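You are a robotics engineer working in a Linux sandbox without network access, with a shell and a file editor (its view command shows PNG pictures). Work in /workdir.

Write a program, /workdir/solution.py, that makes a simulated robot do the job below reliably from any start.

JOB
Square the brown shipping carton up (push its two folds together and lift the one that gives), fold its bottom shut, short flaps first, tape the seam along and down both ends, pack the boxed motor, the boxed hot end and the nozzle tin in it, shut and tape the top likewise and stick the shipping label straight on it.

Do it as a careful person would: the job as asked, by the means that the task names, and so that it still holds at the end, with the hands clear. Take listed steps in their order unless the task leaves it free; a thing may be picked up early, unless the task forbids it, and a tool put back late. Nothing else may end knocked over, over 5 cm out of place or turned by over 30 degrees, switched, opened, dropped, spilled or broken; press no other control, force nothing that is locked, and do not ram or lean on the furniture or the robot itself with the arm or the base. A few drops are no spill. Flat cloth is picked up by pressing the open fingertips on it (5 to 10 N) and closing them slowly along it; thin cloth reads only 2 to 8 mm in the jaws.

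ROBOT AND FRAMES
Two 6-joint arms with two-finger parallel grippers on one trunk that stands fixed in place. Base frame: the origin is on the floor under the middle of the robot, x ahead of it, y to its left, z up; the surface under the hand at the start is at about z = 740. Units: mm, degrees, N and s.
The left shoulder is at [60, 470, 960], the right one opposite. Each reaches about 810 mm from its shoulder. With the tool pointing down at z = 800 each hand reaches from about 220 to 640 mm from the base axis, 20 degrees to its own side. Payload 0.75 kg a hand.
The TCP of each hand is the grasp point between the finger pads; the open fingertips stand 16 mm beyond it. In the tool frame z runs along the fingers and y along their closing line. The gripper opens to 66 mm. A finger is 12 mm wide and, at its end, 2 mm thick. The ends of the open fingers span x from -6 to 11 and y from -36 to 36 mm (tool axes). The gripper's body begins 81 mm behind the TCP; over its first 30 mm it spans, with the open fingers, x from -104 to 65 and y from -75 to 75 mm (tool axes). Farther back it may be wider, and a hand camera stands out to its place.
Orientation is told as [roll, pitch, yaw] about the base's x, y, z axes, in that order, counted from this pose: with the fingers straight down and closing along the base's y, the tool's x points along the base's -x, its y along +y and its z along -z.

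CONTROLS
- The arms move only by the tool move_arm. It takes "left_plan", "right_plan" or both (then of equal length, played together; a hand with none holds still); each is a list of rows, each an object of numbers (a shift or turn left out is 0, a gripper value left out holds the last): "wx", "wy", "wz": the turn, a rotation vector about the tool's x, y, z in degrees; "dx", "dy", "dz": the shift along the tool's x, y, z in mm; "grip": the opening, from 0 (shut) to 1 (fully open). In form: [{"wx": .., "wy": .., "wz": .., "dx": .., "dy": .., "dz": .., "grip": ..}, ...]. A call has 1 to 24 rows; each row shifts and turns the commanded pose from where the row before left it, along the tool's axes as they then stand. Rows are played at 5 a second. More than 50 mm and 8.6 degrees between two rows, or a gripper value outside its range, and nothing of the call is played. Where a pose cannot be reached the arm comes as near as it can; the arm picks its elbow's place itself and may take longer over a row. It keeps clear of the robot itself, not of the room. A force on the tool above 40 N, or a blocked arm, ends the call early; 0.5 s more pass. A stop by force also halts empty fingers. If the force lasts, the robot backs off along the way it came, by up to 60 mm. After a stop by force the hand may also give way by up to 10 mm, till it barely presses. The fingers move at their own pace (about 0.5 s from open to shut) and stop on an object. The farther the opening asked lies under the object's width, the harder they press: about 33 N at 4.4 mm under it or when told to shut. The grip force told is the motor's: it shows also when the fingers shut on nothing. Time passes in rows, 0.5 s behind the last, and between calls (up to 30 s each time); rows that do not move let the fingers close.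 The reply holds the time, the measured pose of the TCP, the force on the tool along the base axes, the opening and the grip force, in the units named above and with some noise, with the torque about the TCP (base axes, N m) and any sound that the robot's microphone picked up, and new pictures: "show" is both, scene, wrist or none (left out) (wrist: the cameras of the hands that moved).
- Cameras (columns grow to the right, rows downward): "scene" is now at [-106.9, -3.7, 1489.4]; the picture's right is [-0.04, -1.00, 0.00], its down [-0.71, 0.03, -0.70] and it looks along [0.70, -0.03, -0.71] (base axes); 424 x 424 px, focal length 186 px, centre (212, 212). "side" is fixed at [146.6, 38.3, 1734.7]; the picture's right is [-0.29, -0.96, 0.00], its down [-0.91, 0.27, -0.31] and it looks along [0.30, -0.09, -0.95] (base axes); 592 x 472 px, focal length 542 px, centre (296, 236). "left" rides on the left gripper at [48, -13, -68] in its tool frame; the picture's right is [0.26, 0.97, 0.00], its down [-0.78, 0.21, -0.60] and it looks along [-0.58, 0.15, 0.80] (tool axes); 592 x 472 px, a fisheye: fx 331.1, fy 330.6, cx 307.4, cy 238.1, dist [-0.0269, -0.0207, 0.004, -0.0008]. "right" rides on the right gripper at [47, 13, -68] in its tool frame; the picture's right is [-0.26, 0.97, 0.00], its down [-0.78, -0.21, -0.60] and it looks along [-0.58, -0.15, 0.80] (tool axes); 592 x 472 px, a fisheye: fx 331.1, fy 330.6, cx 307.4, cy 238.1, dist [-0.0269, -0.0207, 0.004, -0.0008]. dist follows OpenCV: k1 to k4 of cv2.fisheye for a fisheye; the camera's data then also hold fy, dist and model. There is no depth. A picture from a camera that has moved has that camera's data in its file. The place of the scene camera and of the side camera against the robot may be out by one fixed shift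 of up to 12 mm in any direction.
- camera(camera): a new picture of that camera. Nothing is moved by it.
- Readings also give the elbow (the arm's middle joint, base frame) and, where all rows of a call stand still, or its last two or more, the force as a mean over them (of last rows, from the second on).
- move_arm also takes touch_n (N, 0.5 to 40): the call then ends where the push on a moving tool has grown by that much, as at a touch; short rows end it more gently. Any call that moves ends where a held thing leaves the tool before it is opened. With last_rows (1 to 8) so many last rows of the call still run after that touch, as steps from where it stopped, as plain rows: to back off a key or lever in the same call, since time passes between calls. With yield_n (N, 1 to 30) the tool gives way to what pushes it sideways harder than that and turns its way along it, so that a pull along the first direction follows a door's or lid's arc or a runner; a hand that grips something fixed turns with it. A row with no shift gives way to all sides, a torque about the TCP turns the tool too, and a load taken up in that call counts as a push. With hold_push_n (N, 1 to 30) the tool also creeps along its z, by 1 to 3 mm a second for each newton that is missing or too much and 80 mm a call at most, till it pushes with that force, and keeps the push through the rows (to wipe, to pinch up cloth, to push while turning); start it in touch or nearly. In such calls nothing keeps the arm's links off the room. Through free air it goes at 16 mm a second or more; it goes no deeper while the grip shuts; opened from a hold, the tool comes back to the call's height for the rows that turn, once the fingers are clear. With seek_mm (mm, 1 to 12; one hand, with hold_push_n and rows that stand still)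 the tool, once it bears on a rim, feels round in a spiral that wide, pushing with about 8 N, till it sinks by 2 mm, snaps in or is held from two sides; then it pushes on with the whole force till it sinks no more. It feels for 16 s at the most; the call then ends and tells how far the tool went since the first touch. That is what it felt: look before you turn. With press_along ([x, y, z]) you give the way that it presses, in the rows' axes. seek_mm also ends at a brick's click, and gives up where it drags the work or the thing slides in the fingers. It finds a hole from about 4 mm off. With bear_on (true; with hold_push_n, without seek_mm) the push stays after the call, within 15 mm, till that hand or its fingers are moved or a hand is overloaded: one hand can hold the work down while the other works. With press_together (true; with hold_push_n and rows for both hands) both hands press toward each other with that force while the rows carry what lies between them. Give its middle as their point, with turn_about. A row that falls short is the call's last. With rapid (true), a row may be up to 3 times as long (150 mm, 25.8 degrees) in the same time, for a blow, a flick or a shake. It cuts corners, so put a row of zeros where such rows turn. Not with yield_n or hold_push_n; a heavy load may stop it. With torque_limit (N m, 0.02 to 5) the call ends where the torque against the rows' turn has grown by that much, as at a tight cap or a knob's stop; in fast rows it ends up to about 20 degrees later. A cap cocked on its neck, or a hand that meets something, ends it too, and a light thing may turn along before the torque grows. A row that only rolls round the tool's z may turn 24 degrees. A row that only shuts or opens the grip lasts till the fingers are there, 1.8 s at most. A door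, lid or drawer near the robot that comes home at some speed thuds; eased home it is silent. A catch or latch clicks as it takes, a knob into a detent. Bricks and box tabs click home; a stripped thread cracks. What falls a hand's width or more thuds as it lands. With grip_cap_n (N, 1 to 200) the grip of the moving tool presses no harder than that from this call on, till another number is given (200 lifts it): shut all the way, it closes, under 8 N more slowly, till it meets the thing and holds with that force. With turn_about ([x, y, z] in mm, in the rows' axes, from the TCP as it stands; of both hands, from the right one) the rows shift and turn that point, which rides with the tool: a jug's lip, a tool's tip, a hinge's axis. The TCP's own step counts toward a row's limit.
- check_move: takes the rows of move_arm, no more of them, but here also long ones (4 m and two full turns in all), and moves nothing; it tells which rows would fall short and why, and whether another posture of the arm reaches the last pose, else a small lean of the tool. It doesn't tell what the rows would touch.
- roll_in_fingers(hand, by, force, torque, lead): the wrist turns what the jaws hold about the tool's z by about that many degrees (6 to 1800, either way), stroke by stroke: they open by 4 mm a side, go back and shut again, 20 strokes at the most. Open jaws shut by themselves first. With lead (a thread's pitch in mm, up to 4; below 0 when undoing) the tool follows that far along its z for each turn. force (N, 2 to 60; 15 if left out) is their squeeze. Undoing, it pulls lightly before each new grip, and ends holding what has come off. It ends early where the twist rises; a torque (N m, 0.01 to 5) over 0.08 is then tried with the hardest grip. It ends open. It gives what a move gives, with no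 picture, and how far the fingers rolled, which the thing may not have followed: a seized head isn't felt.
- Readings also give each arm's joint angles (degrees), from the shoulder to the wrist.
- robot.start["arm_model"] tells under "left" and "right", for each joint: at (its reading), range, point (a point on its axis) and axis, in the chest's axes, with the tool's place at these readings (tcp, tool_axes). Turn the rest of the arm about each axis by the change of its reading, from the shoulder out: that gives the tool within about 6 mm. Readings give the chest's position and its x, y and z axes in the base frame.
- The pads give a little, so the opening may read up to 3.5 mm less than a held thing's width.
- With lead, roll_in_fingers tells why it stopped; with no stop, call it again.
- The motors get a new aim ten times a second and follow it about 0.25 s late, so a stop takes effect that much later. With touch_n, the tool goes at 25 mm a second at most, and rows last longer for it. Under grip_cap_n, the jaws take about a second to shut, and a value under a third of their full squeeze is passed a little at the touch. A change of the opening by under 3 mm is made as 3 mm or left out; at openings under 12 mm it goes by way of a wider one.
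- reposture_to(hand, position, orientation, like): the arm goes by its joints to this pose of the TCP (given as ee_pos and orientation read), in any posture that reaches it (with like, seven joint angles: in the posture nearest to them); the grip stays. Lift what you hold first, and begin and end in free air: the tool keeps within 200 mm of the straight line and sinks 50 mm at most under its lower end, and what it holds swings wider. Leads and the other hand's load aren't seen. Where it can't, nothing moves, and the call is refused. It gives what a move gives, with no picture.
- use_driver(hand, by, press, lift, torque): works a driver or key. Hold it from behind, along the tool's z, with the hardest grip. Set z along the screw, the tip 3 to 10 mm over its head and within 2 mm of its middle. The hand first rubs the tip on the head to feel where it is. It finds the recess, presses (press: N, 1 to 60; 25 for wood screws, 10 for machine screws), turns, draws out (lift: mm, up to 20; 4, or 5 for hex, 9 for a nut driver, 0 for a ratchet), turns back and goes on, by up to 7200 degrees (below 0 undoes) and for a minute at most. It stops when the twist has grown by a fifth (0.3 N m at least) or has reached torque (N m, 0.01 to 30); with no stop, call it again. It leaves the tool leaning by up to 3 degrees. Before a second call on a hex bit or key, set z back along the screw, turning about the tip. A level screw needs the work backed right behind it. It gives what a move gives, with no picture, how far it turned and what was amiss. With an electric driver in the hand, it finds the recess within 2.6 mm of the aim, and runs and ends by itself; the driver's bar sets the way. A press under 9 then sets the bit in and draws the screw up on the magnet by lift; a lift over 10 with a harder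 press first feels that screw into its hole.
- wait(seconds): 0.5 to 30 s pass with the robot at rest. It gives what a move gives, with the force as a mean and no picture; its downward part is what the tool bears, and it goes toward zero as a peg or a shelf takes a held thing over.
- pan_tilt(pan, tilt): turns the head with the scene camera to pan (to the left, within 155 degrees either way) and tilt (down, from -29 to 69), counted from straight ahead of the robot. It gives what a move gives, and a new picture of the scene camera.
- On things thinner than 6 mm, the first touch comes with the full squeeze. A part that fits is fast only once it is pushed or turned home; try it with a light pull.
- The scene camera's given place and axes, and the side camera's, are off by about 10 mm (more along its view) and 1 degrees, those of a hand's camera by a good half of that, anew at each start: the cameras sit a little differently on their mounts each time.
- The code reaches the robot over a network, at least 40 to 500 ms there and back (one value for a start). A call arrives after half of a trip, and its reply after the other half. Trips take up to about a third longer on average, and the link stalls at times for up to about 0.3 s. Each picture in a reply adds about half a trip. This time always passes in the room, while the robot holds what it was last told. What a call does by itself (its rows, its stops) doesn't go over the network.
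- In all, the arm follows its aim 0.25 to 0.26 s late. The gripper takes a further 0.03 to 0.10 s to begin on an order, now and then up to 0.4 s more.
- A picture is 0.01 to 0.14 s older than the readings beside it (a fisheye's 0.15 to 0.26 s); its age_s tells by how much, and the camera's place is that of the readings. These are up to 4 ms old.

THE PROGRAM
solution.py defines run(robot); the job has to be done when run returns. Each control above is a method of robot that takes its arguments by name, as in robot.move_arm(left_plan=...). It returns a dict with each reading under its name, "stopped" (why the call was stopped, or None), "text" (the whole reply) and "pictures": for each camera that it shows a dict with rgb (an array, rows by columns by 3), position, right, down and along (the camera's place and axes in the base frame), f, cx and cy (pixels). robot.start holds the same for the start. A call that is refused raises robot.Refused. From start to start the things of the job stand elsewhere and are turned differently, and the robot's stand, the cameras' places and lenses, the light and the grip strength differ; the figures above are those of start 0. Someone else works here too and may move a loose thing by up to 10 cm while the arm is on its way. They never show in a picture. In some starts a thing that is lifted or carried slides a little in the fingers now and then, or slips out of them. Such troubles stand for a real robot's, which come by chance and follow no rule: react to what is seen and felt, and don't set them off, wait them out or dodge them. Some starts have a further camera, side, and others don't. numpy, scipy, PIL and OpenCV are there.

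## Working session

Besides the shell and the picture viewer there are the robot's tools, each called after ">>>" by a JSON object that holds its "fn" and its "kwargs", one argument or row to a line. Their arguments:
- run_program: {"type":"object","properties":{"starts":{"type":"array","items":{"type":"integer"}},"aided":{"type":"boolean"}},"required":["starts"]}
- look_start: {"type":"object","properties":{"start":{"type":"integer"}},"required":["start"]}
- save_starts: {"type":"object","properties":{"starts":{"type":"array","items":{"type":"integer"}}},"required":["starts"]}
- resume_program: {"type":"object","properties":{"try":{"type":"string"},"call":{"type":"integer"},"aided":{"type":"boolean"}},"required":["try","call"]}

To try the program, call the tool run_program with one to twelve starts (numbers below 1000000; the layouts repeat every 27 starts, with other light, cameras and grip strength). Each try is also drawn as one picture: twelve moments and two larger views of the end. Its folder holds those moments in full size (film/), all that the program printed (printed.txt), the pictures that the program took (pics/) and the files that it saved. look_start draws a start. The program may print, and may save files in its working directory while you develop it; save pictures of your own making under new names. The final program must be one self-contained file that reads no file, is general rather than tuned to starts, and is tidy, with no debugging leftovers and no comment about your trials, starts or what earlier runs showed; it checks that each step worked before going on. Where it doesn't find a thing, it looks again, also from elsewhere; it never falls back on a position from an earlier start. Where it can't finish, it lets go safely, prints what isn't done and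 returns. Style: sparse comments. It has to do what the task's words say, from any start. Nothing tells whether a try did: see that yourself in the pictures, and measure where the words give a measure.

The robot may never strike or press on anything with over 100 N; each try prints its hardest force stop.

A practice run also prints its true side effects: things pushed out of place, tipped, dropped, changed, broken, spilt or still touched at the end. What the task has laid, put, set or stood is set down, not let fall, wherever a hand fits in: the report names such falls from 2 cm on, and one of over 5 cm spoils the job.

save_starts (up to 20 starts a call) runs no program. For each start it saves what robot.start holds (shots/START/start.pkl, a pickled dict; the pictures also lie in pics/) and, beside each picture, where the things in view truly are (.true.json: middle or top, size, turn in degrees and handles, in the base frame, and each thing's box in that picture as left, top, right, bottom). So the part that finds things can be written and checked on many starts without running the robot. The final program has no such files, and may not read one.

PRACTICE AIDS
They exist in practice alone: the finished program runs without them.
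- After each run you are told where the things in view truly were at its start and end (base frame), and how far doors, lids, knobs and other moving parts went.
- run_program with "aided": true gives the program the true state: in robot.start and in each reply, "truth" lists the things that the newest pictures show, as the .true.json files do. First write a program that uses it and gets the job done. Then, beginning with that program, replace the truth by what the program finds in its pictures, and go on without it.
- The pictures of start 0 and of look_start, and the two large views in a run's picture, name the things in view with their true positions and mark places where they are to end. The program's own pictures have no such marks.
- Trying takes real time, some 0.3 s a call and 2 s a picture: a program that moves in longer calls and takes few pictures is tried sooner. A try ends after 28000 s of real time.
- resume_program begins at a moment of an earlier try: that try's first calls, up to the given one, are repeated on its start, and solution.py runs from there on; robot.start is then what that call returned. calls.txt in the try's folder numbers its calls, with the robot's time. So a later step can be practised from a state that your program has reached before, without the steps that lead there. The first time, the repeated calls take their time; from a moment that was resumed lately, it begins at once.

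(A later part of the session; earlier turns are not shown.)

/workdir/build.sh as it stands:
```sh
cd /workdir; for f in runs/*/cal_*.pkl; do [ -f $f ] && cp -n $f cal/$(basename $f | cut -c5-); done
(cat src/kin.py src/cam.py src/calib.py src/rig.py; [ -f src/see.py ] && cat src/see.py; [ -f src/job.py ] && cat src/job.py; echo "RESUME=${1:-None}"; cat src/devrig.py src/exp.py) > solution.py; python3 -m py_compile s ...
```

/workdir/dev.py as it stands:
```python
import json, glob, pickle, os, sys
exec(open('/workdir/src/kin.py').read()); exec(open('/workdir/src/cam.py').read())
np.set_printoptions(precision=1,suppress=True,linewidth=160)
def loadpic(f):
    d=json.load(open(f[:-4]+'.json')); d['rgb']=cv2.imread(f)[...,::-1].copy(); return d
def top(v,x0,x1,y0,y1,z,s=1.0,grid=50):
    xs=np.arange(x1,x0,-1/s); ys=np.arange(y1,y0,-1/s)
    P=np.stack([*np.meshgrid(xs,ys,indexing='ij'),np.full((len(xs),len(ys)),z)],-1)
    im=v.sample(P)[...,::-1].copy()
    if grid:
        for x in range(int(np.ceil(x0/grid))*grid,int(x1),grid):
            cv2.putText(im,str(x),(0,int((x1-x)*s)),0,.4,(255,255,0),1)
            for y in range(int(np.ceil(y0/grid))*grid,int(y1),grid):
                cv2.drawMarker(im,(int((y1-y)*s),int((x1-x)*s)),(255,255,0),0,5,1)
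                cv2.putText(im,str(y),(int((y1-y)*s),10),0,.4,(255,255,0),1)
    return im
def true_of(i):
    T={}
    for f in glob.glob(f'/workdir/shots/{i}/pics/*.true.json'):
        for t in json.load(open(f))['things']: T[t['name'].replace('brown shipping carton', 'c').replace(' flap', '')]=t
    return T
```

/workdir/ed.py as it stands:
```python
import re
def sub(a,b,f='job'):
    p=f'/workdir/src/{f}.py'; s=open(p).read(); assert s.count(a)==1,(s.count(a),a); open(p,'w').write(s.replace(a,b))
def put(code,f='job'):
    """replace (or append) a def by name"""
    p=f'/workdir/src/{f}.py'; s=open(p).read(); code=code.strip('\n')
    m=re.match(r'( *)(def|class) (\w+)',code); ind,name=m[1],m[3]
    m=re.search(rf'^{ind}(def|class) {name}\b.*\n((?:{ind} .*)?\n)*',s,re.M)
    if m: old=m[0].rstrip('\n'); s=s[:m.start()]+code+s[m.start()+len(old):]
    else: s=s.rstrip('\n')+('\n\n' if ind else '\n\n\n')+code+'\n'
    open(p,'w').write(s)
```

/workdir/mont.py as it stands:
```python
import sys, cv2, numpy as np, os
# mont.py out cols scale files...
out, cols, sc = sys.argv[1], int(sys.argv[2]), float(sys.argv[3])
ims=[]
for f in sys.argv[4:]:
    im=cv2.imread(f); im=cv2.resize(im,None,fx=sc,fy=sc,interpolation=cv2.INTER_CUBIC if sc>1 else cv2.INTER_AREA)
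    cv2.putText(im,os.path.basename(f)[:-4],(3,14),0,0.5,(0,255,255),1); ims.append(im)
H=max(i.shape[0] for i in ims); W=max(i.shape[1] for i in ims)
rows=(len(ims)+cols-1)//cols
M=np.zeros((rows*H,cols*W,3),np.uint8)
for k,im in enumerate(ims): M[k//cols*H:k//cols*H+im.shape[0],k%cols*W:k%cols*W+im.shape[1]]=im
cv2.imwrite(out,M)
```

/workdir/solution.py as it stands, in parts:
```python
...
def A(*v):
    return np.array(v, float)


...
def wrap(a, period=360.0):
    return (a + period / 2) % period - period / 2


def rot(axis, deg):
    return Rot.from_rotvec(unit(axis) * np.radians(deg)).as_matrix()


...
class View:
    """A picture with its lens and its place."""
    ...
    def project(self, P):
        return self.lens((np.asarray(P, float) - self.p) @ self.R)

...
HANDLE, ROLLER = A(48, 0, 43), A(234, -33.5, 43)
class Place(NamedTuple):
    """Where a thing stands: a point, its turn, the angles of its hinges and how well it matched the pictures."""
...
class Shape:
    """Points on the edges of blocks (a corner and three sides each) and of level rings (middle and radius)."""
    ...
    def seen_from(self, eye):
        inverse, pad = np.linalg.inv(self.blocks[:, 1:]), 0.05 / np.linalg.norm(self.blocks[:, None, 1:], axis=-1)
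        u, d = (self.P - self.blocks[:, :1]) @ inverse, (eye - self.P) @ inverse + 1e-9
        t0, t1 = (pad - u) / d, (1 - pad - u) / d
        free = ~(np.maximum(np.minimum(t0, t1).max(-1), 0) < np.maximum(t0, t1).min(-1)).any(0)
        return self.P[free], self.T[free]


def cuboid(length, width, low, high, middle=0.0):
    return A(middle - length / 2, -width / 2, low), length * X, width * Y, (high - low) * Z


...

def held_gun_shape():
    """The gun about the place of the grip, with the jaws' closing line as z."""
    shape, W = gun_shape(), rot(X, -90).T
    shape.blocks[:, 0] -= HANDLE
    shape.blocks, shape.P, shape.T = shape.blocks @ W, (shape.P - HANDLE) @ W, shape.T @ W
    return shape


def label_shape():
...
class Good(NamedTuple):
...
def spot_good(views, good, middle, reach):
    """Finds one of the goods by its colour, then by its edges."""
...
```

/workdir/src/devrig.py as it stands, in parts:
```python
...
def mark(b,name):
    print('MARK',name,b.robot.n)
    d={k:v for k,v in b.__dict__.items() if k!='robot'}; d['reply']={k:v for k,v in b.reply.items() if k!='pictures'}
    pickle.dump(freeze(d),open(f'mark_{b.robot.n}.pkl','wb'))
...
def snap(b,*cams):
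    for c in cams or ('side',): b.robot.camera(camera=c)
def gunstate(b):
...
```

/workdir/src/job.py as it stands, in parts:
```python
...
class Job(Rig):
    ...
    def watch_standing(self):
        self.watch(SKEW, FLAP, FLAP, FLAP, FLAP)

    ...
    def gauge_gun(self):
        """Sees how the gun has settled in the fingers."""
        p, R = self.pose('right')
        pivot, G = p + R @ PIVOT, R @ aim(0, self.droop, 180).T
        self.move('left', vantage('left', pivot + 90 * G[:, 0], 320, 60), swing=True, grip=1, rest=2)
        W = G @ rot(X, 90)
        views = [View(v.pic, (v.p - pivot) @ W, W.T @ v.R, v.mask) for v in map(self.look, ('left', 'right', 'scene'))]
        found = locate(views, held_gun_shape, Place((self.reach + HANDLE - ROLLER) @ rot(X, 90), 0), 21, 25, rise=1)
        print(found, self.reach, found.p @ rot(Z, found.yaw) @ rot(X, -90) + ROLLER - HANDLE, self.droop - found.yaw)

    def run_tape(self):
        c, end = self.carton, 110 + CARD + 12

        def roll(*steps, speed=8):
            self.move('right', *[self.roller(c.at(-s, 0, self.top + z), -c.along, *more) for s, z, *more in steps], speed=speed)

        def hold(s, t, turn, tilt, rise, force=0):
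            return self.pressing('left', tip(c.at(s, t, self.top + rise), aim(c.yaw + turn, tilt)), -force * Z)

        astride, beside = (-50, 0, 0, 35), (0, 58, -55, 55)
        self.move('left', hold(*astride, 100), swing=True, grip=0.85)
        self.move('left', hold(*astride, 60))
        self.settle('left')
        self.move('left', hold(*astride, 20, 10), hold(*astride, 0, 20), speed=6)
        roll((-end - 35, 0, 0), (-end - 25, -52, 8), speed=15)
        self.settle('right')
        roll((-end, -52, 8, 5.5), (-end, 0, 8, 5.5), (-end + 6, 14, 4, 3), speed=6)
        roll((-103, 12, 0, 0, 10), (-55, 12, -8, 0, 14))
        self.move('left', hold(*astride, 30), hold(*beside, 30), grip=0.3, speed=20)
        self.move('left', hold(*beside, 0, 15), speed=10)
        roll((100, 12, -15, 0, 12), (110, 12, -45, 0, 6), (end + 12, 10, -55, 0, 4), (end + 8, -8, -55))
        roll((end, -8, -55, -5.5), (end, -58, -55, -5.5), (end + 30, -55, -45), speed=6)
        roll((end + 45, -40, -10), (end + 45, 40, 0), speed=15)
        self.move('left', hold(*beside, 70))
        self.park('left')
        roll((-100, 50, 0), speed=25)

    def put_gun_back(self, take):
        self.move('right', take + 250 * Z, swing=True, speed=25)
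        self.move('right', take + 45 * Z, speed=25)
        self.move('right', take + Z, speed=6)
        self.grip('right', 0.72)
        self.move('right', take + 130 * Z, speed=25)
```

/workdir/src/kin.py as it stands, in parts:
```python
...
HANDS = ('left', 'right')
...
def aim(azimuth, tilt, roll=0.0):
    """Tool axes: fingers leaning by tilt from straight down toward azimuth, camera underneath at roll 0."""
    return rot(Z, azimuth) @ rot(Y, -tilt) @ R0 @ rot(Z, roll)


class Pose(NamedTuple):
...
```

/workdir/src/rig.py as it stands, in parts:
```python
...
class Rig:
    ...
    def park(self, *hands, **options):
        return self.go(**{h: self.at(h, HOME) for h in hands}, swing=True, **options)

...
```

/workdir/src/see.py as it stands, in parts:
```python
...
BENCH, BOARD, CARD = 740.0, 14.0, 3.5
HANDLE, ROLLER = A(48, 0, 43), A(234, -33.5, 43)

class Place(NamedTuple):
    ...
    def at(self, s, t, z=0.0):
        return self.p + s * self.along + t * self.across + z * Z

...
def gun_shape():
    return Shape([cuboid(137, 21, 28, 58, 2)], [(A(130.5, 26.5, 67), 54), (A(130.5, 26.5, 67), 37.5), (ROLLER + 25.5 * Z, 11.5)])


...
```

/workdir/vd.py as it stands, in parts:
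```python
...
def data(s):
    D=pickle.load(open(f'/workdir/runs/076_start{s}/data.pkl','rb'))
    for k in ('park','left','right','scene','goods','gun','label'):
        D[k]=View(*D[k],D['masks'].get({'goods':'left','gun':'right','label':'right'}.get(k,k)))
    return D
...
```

View /workdir/v/a.jpg

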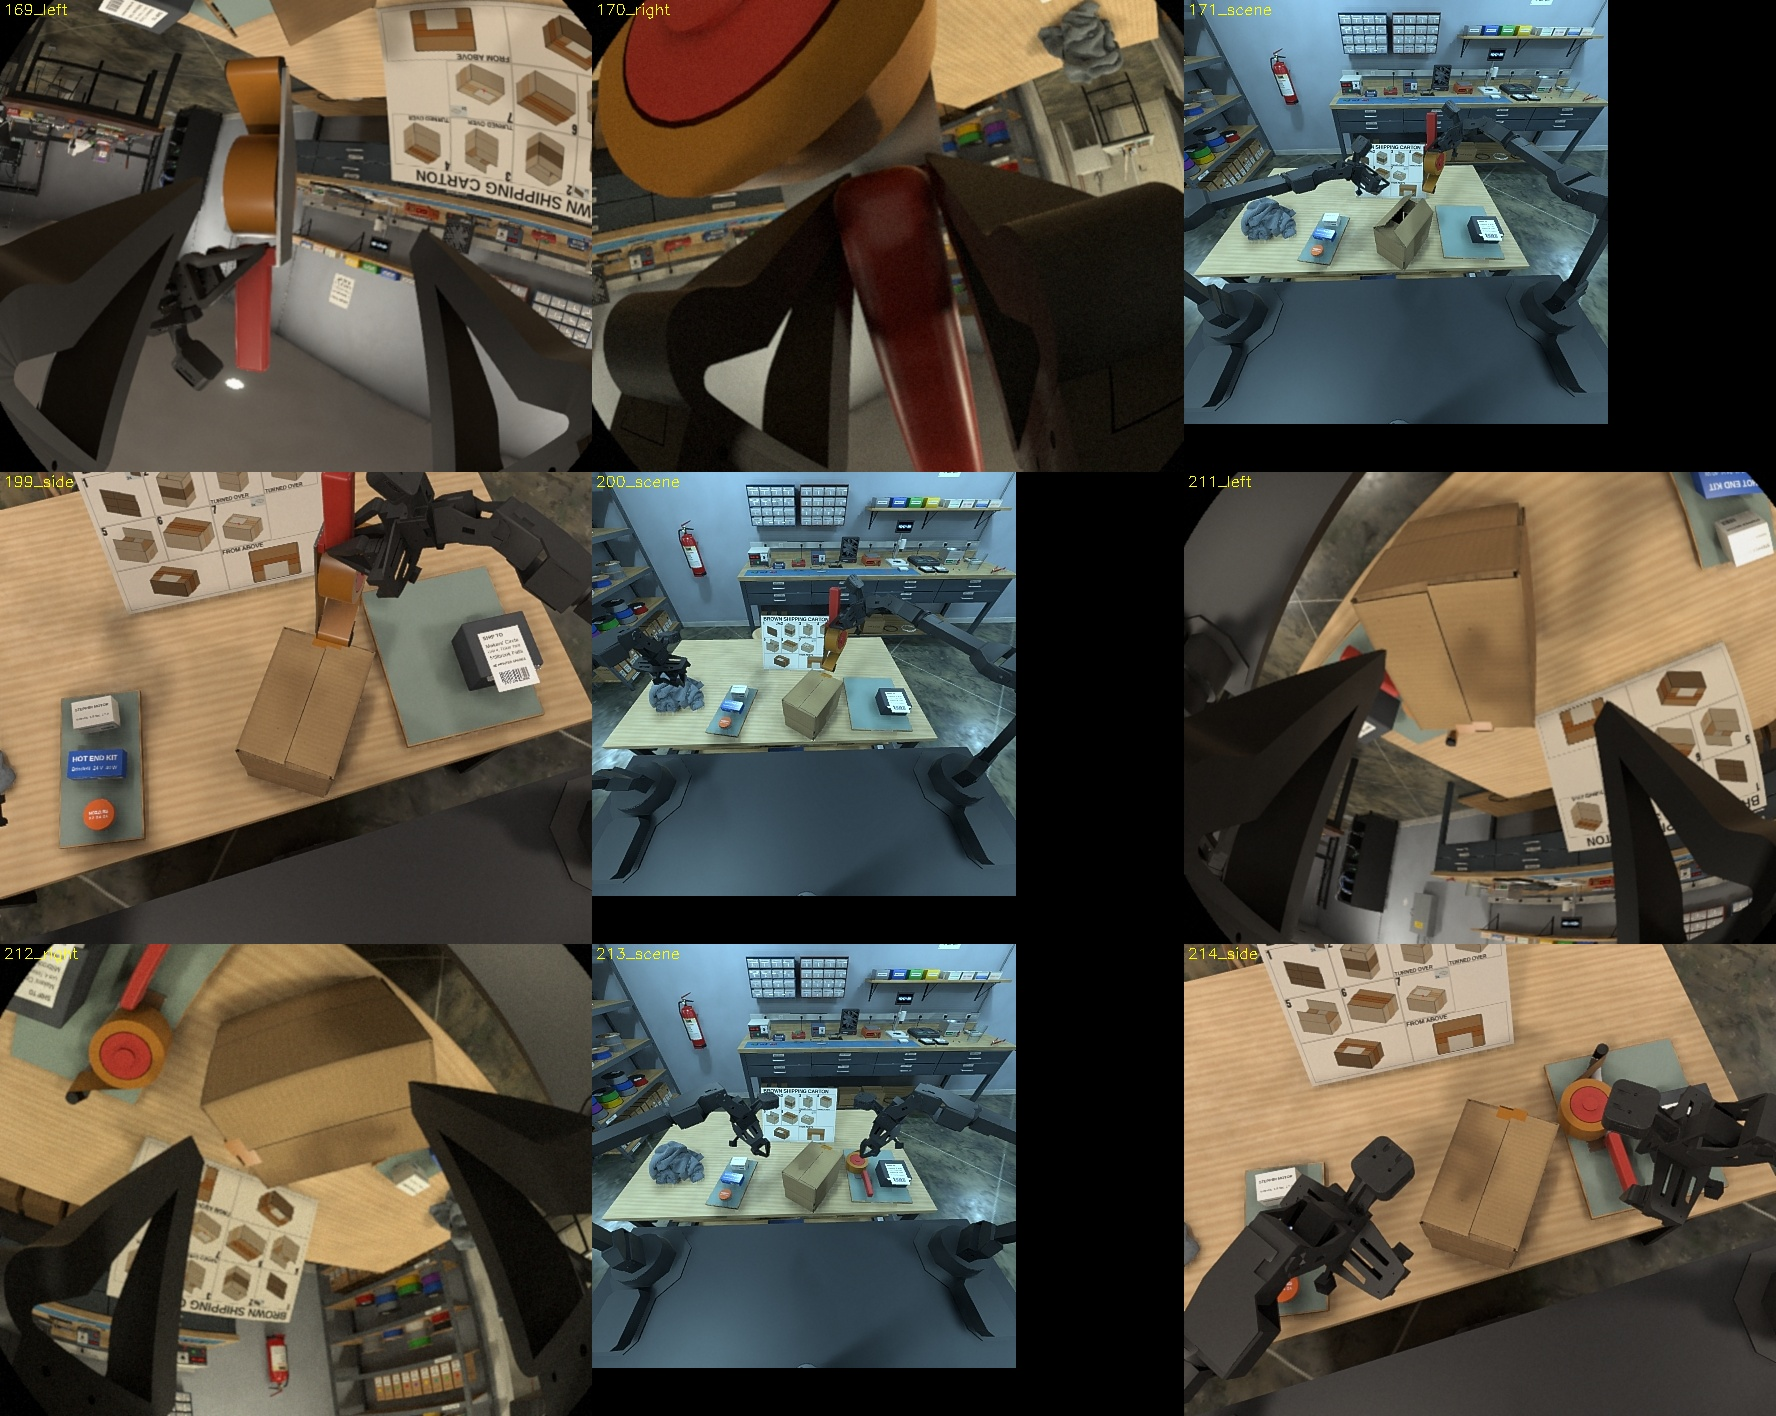

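```bash
cd /workdir; cat vd.py; cat > ld.py <<'E'
import pickle, numpy as np, cv2
import solution as S
from solution import *
locate=S._locate
def load(run,n):
    import glob
    d=pickle.load(open(glob.glob(f'/workdir/runs/{run}*/loc_{n}.pkl')[0],'rb'))
    return [View(*v) for v in d[0]],getattr(S,d[1],None),Place(*d[2]),d[3],d[4],Place(*d[5]),d[6]
def overlay(view,shape,place,size=500):
    W=rot(Z,place.yaw); P,T=shape.seen_from((view.p-place.p)@W); px=view.project(P@W.T+place.p)
    px0=np.clip(px,0,np.array(view.rgb.shape[1::-1])); lo,hi=px0.min(0)-15,px0.max(0)+15; k=size/max(hi-lo)
    im=cv2.warpAffine(view.rgb,np.array([[k,0,-lo[0]*k],[0,k,-lo[1]*k]]),(size,size),flags=cv2.INTER_CUBIC)
    for x,y in (px-lo)*k: cv2.circle(im,(int(x),int(y)),1,(0,255,0),-1)
    return im
def show(ims,cols):
    ims=ims+[0*ims[0]]*(-len(ims)%cols)
    cv2.imwrite('/workdir/v/a.jpg',np.vstack([np.hstack(ims[i:i+cols]) for i in range(0,len(ims),cols)])[...,::-1])
E
cat > /tmp/e.py <<'E'
from ed import *
put('''def held_gun_shape():
    """The gun about the place of the grip, with the jaws' closing line as z."""
    blocks = [cuboid(137, 21, 28, 58, 2), (A(93, -11, 19), 75 * X, 75 * Y, 48 * Z), (ROLLER - A(11, 5, 25.5), 22 * X, 10 * Y, 51 * Z)]
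    shape, W = Shape(blocks, [(A(130.5, 26.5, 67), 54), (A(130.5, 26.5, 19), 54)]), rot(X, 90)
    shape.blocks[:, 0] -= HANDLE
    shape.blocks, shape.P, shape.T = shape.blocks @ W, (shape.P - HANDLE) @ W, shape.T @ W
    return shape
''','see')
E
PYTHONPATH=. python3 /tmp/e.py; sh build.sh; cat > t31.py <<'E'
from ld import *
views,m,g,a,k,f,T=load('082',140)
ims=[]
for vs in (views,views[::2],views[:1]):
    f=locate(vs,m,g,*a,**k); print(f, f.p @ rot(Z, f.yaw) @ rot(X, -90) + ROLLER - HANDLE)
    if len(vs)>1: ims+=[overlay(v,m(),f,420) for v in views]
show(ims,3)
E
python3 t31.py
```

```text
exec(open('/workdir/dev.py').read())
def data(s):
    D=pickle.load(open(f'/workdir/runs/076_start{s}/data.pkl','rb'))
    for k in ('park','left','right','scene','goods','gun','label'):
        D[k]=View(*D[k],D['masks'].get({'goods':'left','gun':'right','label':'right'}.get(k,k)))
    return D
def show(ims,cols,scale=1,out='/workdir/v/a.jpg'):
    H=max(i.shape[0] for i in ims); W=max(i.shape[1] for i in ims); o=np.zeros((H*((len(ims)-1)//cols+1),W*cols,3),np.uint8)
    for k,i in enumerate(ims): o[k//cols*H:k//cols*H+i.shape[0],k%cols*W:k%cols*W+i.shape[1]]=i if i.ndim==3 else i[...,None]
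    cv2.imwrite(out,cv2.resize(o,None,fx=scale,fy=scale,interpolation=cv2.INTER_AREA)[...,::-1],[1,88])

exec(open('/workdir/src/see.py').read())
def overlay(v,shape,pl,zoom=1,crop=True,pad=25):
    P,T=shape.seen_from((v.p-pl.p)@rot(Z,pl.yaw)); px=v.project(P@rot(Z,pl.yaw).T+pl.p)
    lo=np.clip(px.min(0)-pad,0,None).astype(int); hi=np.minimum(px.max(0)+pad,v.rgb.shape[1::-1]).astype(int)
    im=v.rgb[lo[1]:hi[1],lo[0]:hi[0]]
    if zoom>20: zoom=zoom/max(im.shape[:2])
    im=cv2.resize(im,None,fx=zoom,fy=zoom,interpolation=cv2.INTER_CUBIC)
    for p in (px-lo+.5)*zoom: cv2.circle(im,(int(p[0]),int(p[1])),1,(0,255,0),-1)
    return im
Place(p=array([-21.15,   2.44,   0.  ]), yaw=np.float64(8.180883079223358), angles=(), match=np.float64(0.3483843204947701)) [165.41 -33.5    5.43]
Place(p=array([-11.85,   3.04,   2.4 ]), yaw=np.float64(8.180883079223358), angles=(), match=np.float64(0.30235787138629583)) [174.7 -35.9   4.7]
Place(p=array([-11.85,   3.34,   2.4 ]), yaw=np.float64(8.372622526392655), angles=(), match=np.float64(0.35894434946462533)) [174.76 -35.9    5.03]
```

View /workdir/v/a.jpg

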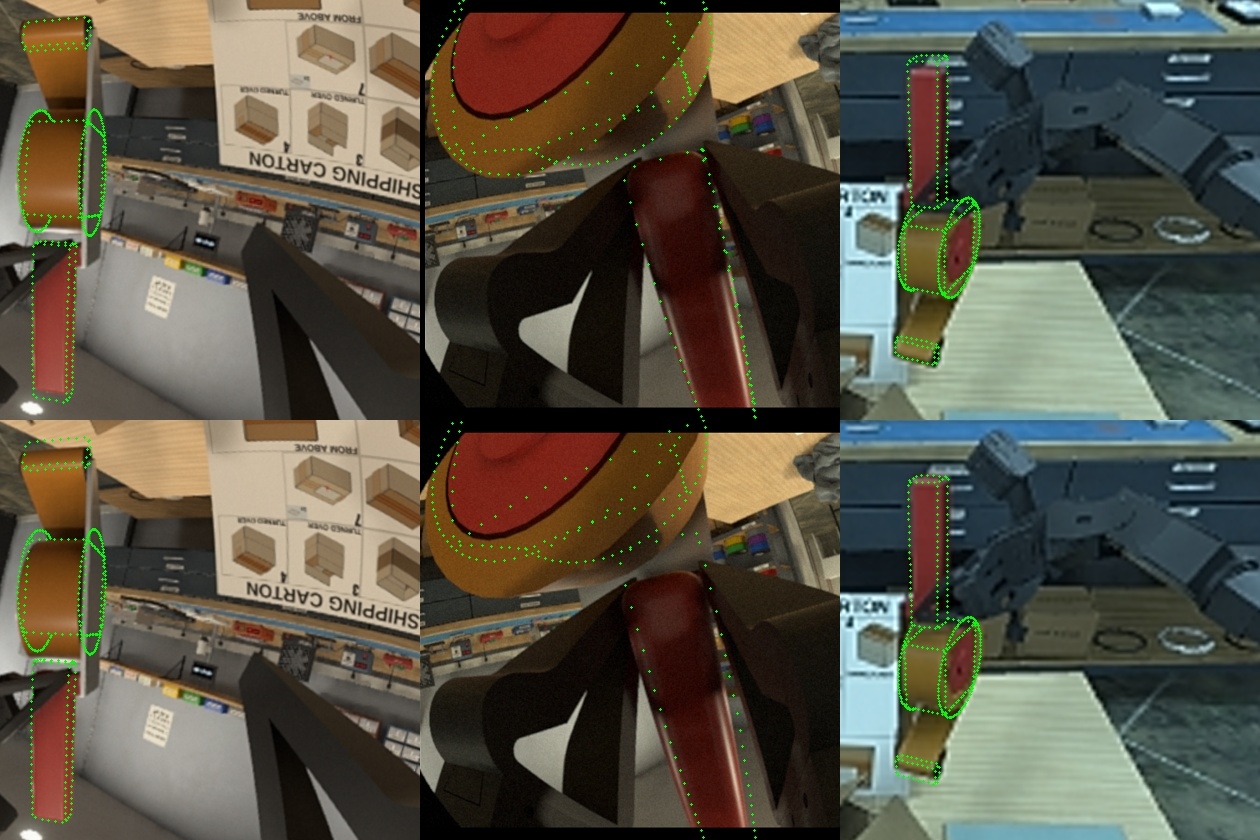

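```bash
cd /workdir && cat > /tmp/e.py <<'E'
from ed import *
sub("[(A(130.5, 26.5, 67), 54), (A(130.5, 26.5, 19), 54)]","[(ROLL, 54), (ROLL, 37.5), (ROLL - 48 * Z, 54)]",'see')
sub("[(A(130.5, 26.5, 67), 54), (A(130.5, 26.5, 67), 37.5),","[(ROLL, 54), (ROLL, 37.5),",'see')
sub("HANDLE, ROLLER = A(48, 0, 43), ","HANDLE, ROLL, ROLLER = A(48, 0, 43), A(130.5, 26.5, 67), ",'see')
sub("""        print(found, self.reach, found.p @ rot(Z, found.yaw) @ rot(X, -90) + ROLLER - HANDLE, self.droop - found.yaw)
""","""        self.reach, self.droop = found.p @ rot(Z, found.yaw) @ rot(X, -90) + ROLLER - HANDLE, self.droop - found.yaw
""")
sub("hold(*astride, 20, 10), hold(*astride, 0, 20)","hold(*astride, 20, 10), hold(*astride, 0, 17)")
E
PYTHONPATH=. python3 /tmp/e.py
cat > src/exp.py <<'E'
def exp(b):
    b.gauge_gun()
    go=b.move
    def move(h,*ps,**k):
        if h=='left': return go(h,*ps,**k)
        for p in ps: go(h,p,**k); gunstate(b); print()
    b.move=move
    b.run_tape(); snap(b,'side','scene'); del b.move
    b.put_gun_back(b.take); b.park(*HANDS); b.watch_standing(); mark(b,'taped')
    c=b.carton
    b.go(right=Pose(c.at(165,-25,b.top+10),aim(c.yaw+155,25)),left=Pose(c.at(-165,25,b.top+10),aim(c.yaw-25,25)),swing=True,rest=2); snap(b,*HANDS)
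E
sh build.sh "('082_start0',140)"; python3 dry.py | tail -3
```

```text
 gun ?

dry ok
```

>>> {"fn": "resume_program", "kwargs": {
  "try": "082_start0",
  "call": 140,
  "aided": true
}}

```text
start 0: the program ran to its end; ended at 381 s after 50 calls; force stops 0; side effects: none; picture: runs/083_start0/film.png
truly, at the start (base frame, mm): brown shipping carton middle [442.0, 99.0, 742.0], turned -83.0 degrees; boxed motor middle [524.0, 314.0, 775.0], turned -95.0 degrees; brown shipping carton inside top [398.0, 94.0, 818.0], turned -83.0 degrees; boxed hot end middle [433.0, 330.0, 769.0], turned -104.0 degrees; nozzle tin middle [344.0, 342.0, 766.0], turned -100.0 degrees; shipping label middle [396.0, -428.0, 829.0], turned -93.0 degrees; brown shipping carton back bottom flap middle [373.0, -61.0, 751.0], turned to 0.0 degrees (shut 90.0, open 0.0); brown shipping carton back wall middle [461.0, -50.0, 751.0], turned to 178.0 degrees (shut 90.0, open 0.0); brown shipping carton front bottom flap middle [354.0, 88.0, 742.0], turned to 0.0 degrees (shut 90.0, open 0.0); brown shipping carton left bottom flap middle [354.0, 123.0, 748.0], turned to 0.0 degrees (shut 90.0, open 0.0); brown shipping carton back top flap middle [550.0, -38.0, 751.0], turned to 0.0 degrees (shut 90.0, open 0.0); red tape gun middle [466.0, -283.0, 783.0], turned -1.0 degrees; order board middle [435.0, 330.0, 747.0], turned -100.0 degrees; brown shipping carton left wall middle [438.0, 134.0, 748.0], turned to 2.0 degrees (shut 90.0, open 0.0); brown shipping carton front top flap middle [531.0, 110.0, 742.0], turned to 0.0 degrees (shut 90.0, open 0.0); brown shipping carton left top flap middle [522.0, 145.0, 748.0], turned to 0.0 degrees (shut 90.0, open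 0.0)
truly, at the end (base frame, mm): brown shipping carton middle [344.0, -104.0, 866.0], turned -36.0 degrees; boxed motor middle [524.0, 314.0, 775.0], turned -95.0 degrees; brown shipping carton inside top [390.0, -42.0, 911.0], turned -36.0 degrees; boxed hot end middle [433.0, 330.0, 769.0], turned -104.0 degrees; nozzle tin middle [344.0, 342.0, 766.0], turned -100.0 degrees; shipping label middle [396.0, -428.0, 829.0], turned -93.0 degrees; brown shipping carton right wall middle [483.0, -110.0, 866.0], turned to 87.5 degrees (shut 90.0, open 0.0); brown shipping carton left wall middle [302.0, 22.0, 866.0], turned to 87.5 degrees (shut 90.0, open 0.0); brown shipping carton right bottom flap middle [453.0, -86.0, 913.0], turned to 90.0 degrees (shut 90.0, open 0.0); brown shipping carton left bottom flap middle [332.0, -2.0, 913.0], turned to 90.0 degrees (shut 90.0, open 0.0); brown shipping carton right top flap middle [482.0, -110.0, 782.0], turned to 0.4 degrees (shut 90.0, open 0.0); brown shipping carton left top flap middle [301.0, 22.0, 782.0], turned to -1.2 degrees (shut 90.0, open 0.0); brown shipping carton front bottom flap middle [367.0, -73.0, 917.0], turned to 90.3 degrees (shut 90.0, open 0.0); brown shipping carton back bottom flap middle [417.0, -15.0, 917.0], turned to 90.3 degrees (shut 90.0, open 0.0); brown shipping carton back wall middle [440.0, 16.0, 866.0], turned to 92.5 degrees (shut 90.0, open 0.0); red tape gun middle [468.0, -286.0, 783.0], turned -2.0 degrees
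truly, parts that move: brown shipping carton back bottom flap turns from 90 (shut) to 0 (open) degrees: 0 at the start, 0 to 90.3 on the way, 90.3 at the end; brown shipping carton back wall turns from 90 (shut) to 0 (open) degrees: 178 at the start, 92.5 to 178 on the way, 92.5 at the end; brown shipping carton front bottom flap turns from 90 (shut) to 0 (open) degrees: 0 at the start, 0 to 90.3 on the way, 90.3 at the end; brown shipping carton left bottom flap turns from 90 (shut) to 0 (open) degrees: 0 at the start, 0 to 90.2 on the way, 90 at the end; brown shipping carton back top flap turns from 90 (shut) to 0 (open) degrees: 0 at the start, 0 to 3.3 on the way, 2 at the end; brown shipping carton left wall turns from 90 (shut) to 0 (open) degrees: 2 at the start, 2 to 87.5 on the way, 87.5 at the end; brown shipping carton front top flap turns from 90 (shut) to 0 (open) degrees: 0 at the start, -0.7 to 2.9 on the way, -0.7 at the end; brown shipping carton left top flap turns from 90 (shut) to 0 (open) degrees: 0 at the start, -1.3 to 0 on the way, -1.2 at the end
#144 SEE held_gu [-21 3 0] 8 [] m0.36
 gun t25 sk0 reach[164 -29 12] F[15 6 -3] q3=88 swz[-159 -4 -14]
 gun t26 sk0 reach[164 -31 12] F[0 0 0] q3=91 swz[-148 -3 -58]
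 gun t25 sk-7 reach[165 -30 11] F[14 0 -6] q3=95 swz[-127 3 -55]
 gun t25 sk-8 reach[167 -29 11] F[6 -2 -10] q3=89 swz[-128 2 -8]
 gun t26 sk0 reach[166 -29 11] F[13 6 -4] q3=89 swz[-85 6 16]
 gun t26 sk1 reach[165 -29 11] F[9 3 6] q3=93 swz[-91 1 11]
 gun t26 sk2 reach[166 -29 10] F[7 4 12] q3=99 swz[-55 -5 11]
 gun t25 sk0 reach[165 -28 6] F[0 -6 7] q3=97 swz[88 -8 12]
 gun t25 sk-1 reach[168 -26 4] F[1 -10 0] q3=89 swz[107 -8 11]
 gun t25 sk0 reach[169 -26 3] F[2 -11 -4] q3=81 swz[145 -11 -5]
 gun t25 sk0 reach[169 -26 4] F[-0 0 -1] q3=83 swz[136 -8 -9]
 gun t25 sk8 reach[170 -27 4] F[-5 17 -7] q3=85 swz[124 -11 -26]
 gun t25 sk9 reach[168 -27 5] F[-6 5 -1] q3=89 swz[126 -11 -70]
 gun t25 sk4 reach[169 -27 4] F[0 2 -10] q3=87 swz[165 -9 -68]
 gun t27 sk2 reach[167 -28 6] F[3 12 -5] q3=99 swz[179 -4 -45]
 gun t27 sk2 reach[167 -29 5] F[1 3 -9] q3=92 swz[177 -0 36]
 gun t28 sk1 reach[168 -28 10] F[-9 -4 -7] q3=87 swz[-97 2 53]
#187 SEE upside_ [390 -39 740] -35 [89 95 90 31 89] m0.32 T  bb=90 bt=2 fb=90 lb=90 rb=90 a=88 c[392 -44 866] l-36/-0 hz-1.00
MARK taped 187
MARK end 190
```

```bash
cd /workdir && D=$(ls -d runs/* | tail -1); python3 mont.py v/a.jpg 3 1 $(ls $D/pics/*.png | grep -v scene | tail -5)
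```

```text
(no output)
```

View /workdir/v/a.jpg

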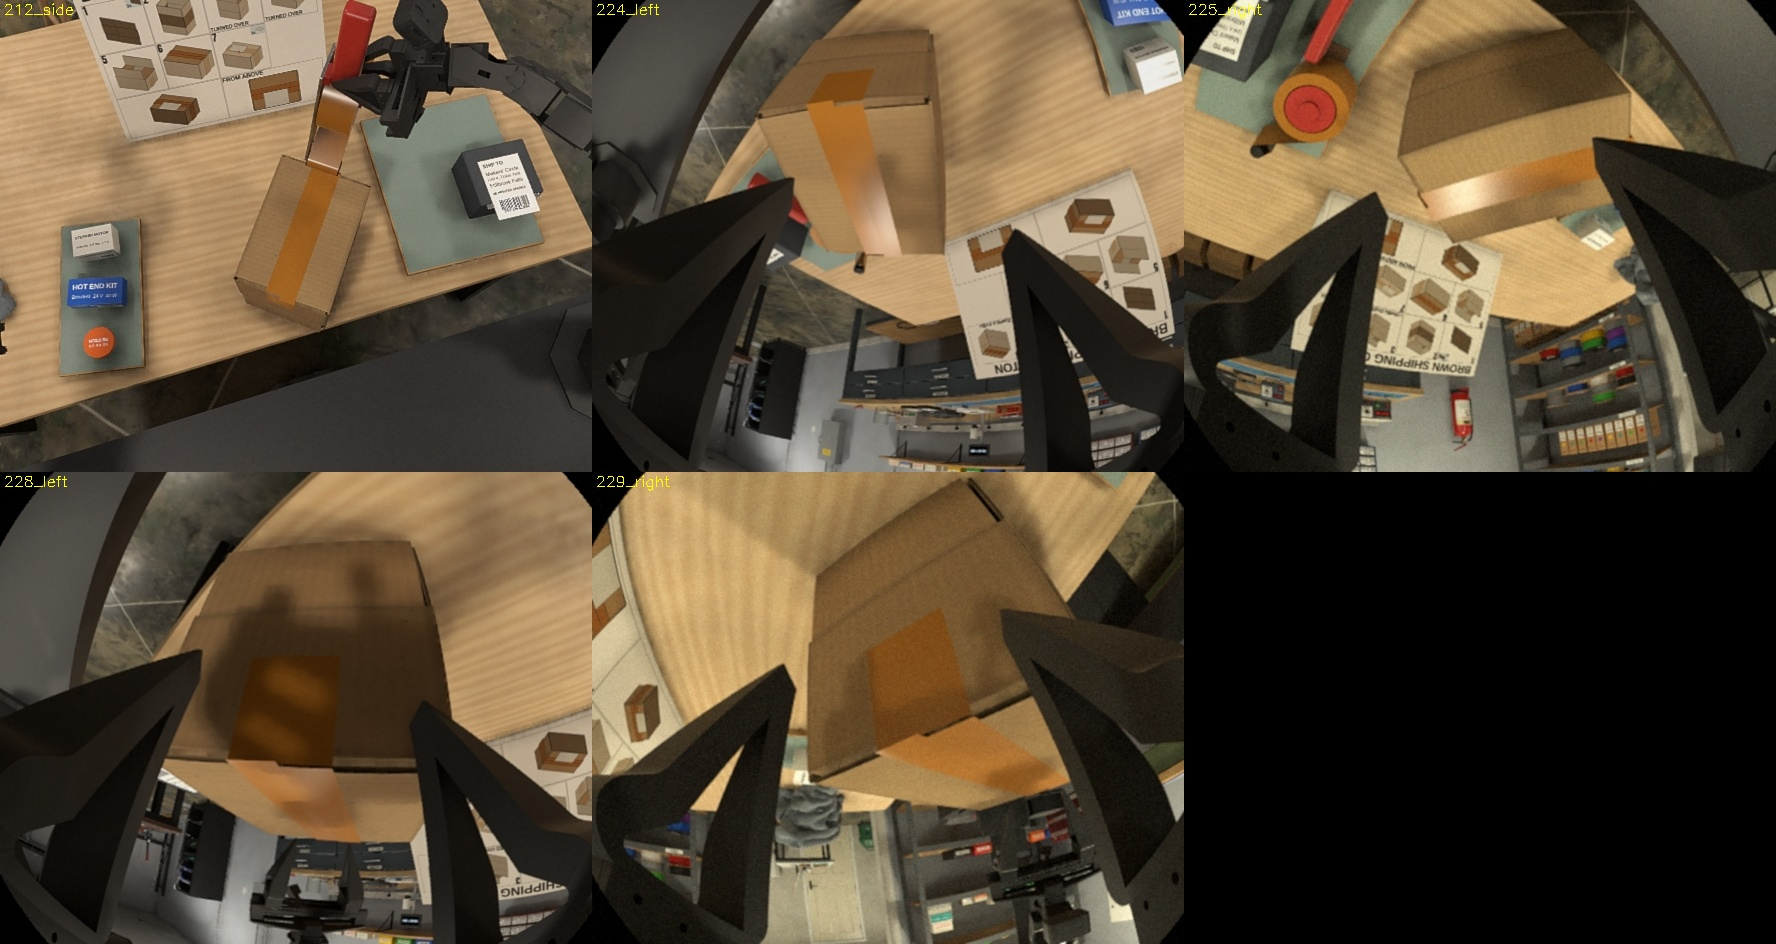

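```bash
cd /workdir; cat src/exp_flip.py; cat src/exp_label.py; awk '/^def exp\(b\)/{p=1} p' runs/070_start0/solution.py; cat > t32.py <<'E'
exec(open('/workdir/vd.py').read())
GOODS = (Good('boxed motor', (72, 50, 42), (-0.3, 1, 0.3), 12, (-12, -40)),
         Good('boxed hot end', (96, 48, 30), (-0.5, 0, 0.5), 12, (-12, 40)),
         Good('nozzle tin', (53, 53, 24), (1, -0.7, -0.3), 32, (68, 0)))
ims=[]
for s in (0,3,4,7,16,20):
    D=data(s); T={t['name']:t for k in D if 'truth' in k for t in (D[k].values() if isinstance(D[k],dict) else D[k])}
    for g in GOODS:
        t0=time.time(); f=spot_good([D['goods']],g,A(440,330,754),170); t=T.get(g.name)
        print(s,g.name,f.p.round(),round(f.yaw),round(f.match,2),t and ((f.p-t['centre'])[:2].round(1),round(wrap(f.yaw-t['yaw'],180))),round(time.time()-t0,1))
    ims.append(D['goods'].rgb)
show(ims,3)
E
python3 t32.py
```

```text
def exp(b):
    c,l,w,h,a=carton(b); az=atan2(l[1],l[0])
    if az>-60: az=-88; c=A(390,6,0)
    l=heading(az); w=np.cross(Z,l)
    def grasp(hand,c,az,phi,gap=0,f=0):
        l=heading(az); k=-SIDE[hand]; P=c+k*(114+gap)*l
        return b.pressing(hand,tip(P,rot(l,phi)@aim(az+90+90*k,83)),-k*f*l,P)
    def both(*a,**o): b.go(**{h:[grasp(h,*x) for x in a] for h in HANDS},**o)
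    c=c-30*w; c[2]=860; b.grip('right',0)
    both((c,az,0,12),(c,az,0,0,6),speed=12); rep(b)
    e=A(425,15,848.5)
    both((c+30*Z,az,0,0,6),speed=12); st(b); both(*[(c+(e-c)*t+(30+25*sin(t*180))*Z,az+(-90-az)*t,-90*t,0,6) for t in (.25,.5,.75,1)],speed=20); rep(b); b.look('scene'); st(b)
    both((e,-90,-90,0,6),speed=10); st(b); rep(b); both((e,-90,-90,20),speed=10); both((e+130*Z,-90,-60,35)); b.park('right'); b.look('scene'); st(b)
    mark(b,'lying')
    c,l,w,h,a=carton(b); az=atan2(l[1],l[0]); 
    if az>-60: az=-90; c=A(430,10,0)
    l=heading(az); v=np.cross(Z,l); c[2]=895
    k=Pose(c-106*v-30*l,aim(az+62,88,90))
    b.go(left=k-50*k.R[:,2]+100*Z,swing=True,grip=.6); b.go(left=k-50*k.R[:,2]); b.settle('left'); b.go(left=k,speed=12); b.grip('left',0); st(b); rep(b,'left')
    e=A(410,-45,740+179.5-20)+77*heading(45)-30*heading(-45)
    b.go(left=[k+25*Z]+[Pose(k.p+(e-k.p)*t+(25+50*sin(180*t))*Z,rot(Z,(-45-az)*t)@rot(l,-90*t)@k.R) for t in (.25,.5,.75,1)],speed=15); st(b)
    b.go(left=b.aimed('left')-25*Z,speed=8); b.look('scene'); st(b); rep(b,'left'); mark(b,'upright')
    b.grip('left',.4); b.go(left=b.aimed('left')+70*Z); b.park('left',grip=1); b.look('scene'); st(b)
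def exp(b):
    N='shipping label'
    c,l,w,h,a=carton(b); az=atan2(l[1],l[0]); l=heading(az); w=np.cross(Z,l); c[2]=919.5
    L=A(396,-428,829); u=heading(-3); v=np.cross(Z,u)
    k=Pose(L-53*u-30*v+1*Z,aim(52,80,90))
    b.go(right=k,speed=10); b.settle('right'); rep(b,'right'); st(b,'',N); b.grip('right',0); rep(b,'right'); st(b,'',N); b.look('right')
    b.go(right=k-15*u+5*Z,speed=5); rep(b,'right'); st(b,'',N)
    b.go(right=k-25*u+50*Z,speed=8); rep(b,'right'); st(b,'',N); b.look('right'); b.look('side')
    mark(b,'label')
    put=k.about(L,rot(Z,az+3))+(c-30*w-L)
    b.go(right=[k+170*Z,put+60*Z],swing=True,speed=25); b.settle('right'); st(b,'',N); b.look('right')
    mark(b,'over')
    for z in (30,20,10): b.go(right=put+z*Z,speed=5); rep(b,'right'); st(b,z,N)
    b.look('right'); b.look('side')
def exp(b):
    N='shipping label'
    c,l,w,h,a=carton(b); az=atan2(l[1],l[0]); l=heading(az); w=np.cross(Z,l); c[2]=919.5
    P=A(404,-67,919.5); k=tip(P+25*l,aim(az-15,42))
    b.go(left=k+60*Z,swing=True,grip=.5); b.go(left=[k+10*Z,b.pressing('left',k,-10*Z)],speed=8); rep(b); st(b,'',N)
    r=b.aimed('right'); b.go(right=r+4*Z,grip=.12,rest=3); rep(b,'right'); st(b,'',N); b.go(right=r+4*Z-50*r.R[:,2],speed=8); st(b,'',N); b.look('right')
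    b.go(left=k+60*Z,right=b.aimed('right')+80*Z); b.park(*HANDS,grip=1); b.look('side'); st(b,'',N)
    mark(b,'labelled')
    def grasp(hand,c,az,phi,gap=0,f=0):
        l=heading(az); k=-SIDE[hand]; P=c+k*(114+gap)*l
        return b.pressing(hand,tip(P,rot(l,phi)@aim(az+90+90*k,39)),-k*f*l,P)
    def both(*a,**o): b.go(**{h:[grasp(h,*x) for x in a] for h in HANDS},**o)
    c=c-32*w; c[2]=860
    both((c+100*Z,az,30,30),swing=True); both((c,az,30,25)); b.settle(*HANDS); both((c,az,30,0,0),(c,az,30,0,6),speed=8); rep(b); st(b)
    e=A(425,10,850.5)
    both((c+40*Z,az,30,0,6),speed=12); st(b); both(*[(c+(e-c)*t+(40+20*sin(t*180))*Z,az+(-90-az)*t,30-90*t,0,6) for t in (.25,.5,.75,1)],speed=15); rep(b); b.look('scene'); st(b)
    both((e,-90,-60,0,6),speed=10); st(b); rep(b); both((e,-90,-60,25),speed=10); both((e+100*Z,-90,-40,45)); b.park('right'); b.look('scene'); st(b,'',N)
    mark(b,'lying')
    c,l,w,h,a=carton(b); az=atan2(l[1],l[0]); 
    if az>-60: az=-90; c=A(430,10,0)
    l=heading(az); v=np.cross(Z,l); c[2]=895
    k=Pose(c-106*v-30*l,aim(az+62,88,90))
    b.go(left=k-50*k.R[:,2]+100*Z,swing=True,grip=.6); b.go(left=k-50*k.R[:,2]); b.settle('left'); b.go(left=k,speed=12); b.grip('left',0); st(b); rep(b,'left')
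    e=A(410,-45,740+179.5-20)+77*heading(45)-30*heading(-45)
    b.go(left=[k+25*Z]+[Pose(k.p+(e-k.p)*t+(25+50*sin(180*t))*Z,rot(Z,(-45-az)*t)@rot(l,-90*t)@k.R) for t in (.25,.5,.75,1)],speed=15); st(b)
    b.go(left=b.aimed('left')-25*Z,speed=8); b.look('scene'); st(b); rep(b,'left'); mark(b,'upright')
0 boxed motor [520. 319. 754.] -94 0.66 (array([-4. ,  5.3]), 1) 0.4
0 boxed hot end [427. 334. 754.] -103 0.71 (array([-6.,  4.]), 1) 0.3
0 nozzle tin [337. 344. 754.] -80 0.87 (array([-7.4,  2.3]), 20) 0.3
3 boxed motor [528. 337. 754.] -72 0.68 (array([ 0.4, -1.2]), 1) 0.3
3 boxed hot end [438. 317. 754.] -82 0.7 (array([-0.3, -1.9]), 0) 0.3
3 nozzle tin [351. 294. 754.] -80 0.87 (array([-0.4, -1.3]), -2) 0.2
4 boxed motor [581. 348. 754.] -88 0.61 (array([ 6.6, -3.7]), 0) 0.2
4 boxed hot end [490. 353. 754.] -97 0.72 (array([ 7.8, -3.3]), 0) 0.3
4 nozzle tin [400. 353. 754.] -80 0.89 (array([ 8. , -3.1]), 13) 0.3
7 boxed motor [510. 334. 754.] -94 0.68 (array([-7.4,  3.2]), 1) 0.3
7 boxed hot end [420. 349. 754.] -103 0.5 (array([-7. ,  3.1]), 1) 0.3
7 nozzle tin [331. 360. 754.] -80 0.88 (array([-5.9,  2.5]), 20) 0.2
16 boxed motor [563. 336. 754.] -77 0.54 (array([-1.1,  2.5]), 0) 0.3
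16 boxed hot end [473. 324. 754.] -86 0.69 (array([-0.4,  2.5]), 0) 0.3
16 nozzle tin [384. 307. 754.] -80 0.92 (array([0.3, 2.4]), 2) 0.2
20 boxed motor [569. 381. 754.] -65 0.59 (array([ 8. , -3.7]), -1) 0.2
20 boxed hot end [483. 349. 754.] -73 0.78 (array([ 7.9, -2.8]), 0) 0.3
20 nozzle tin [400. 314. 754.] -80 0.87 (array([ 6.7, -2. ]), -11) 0.2
```

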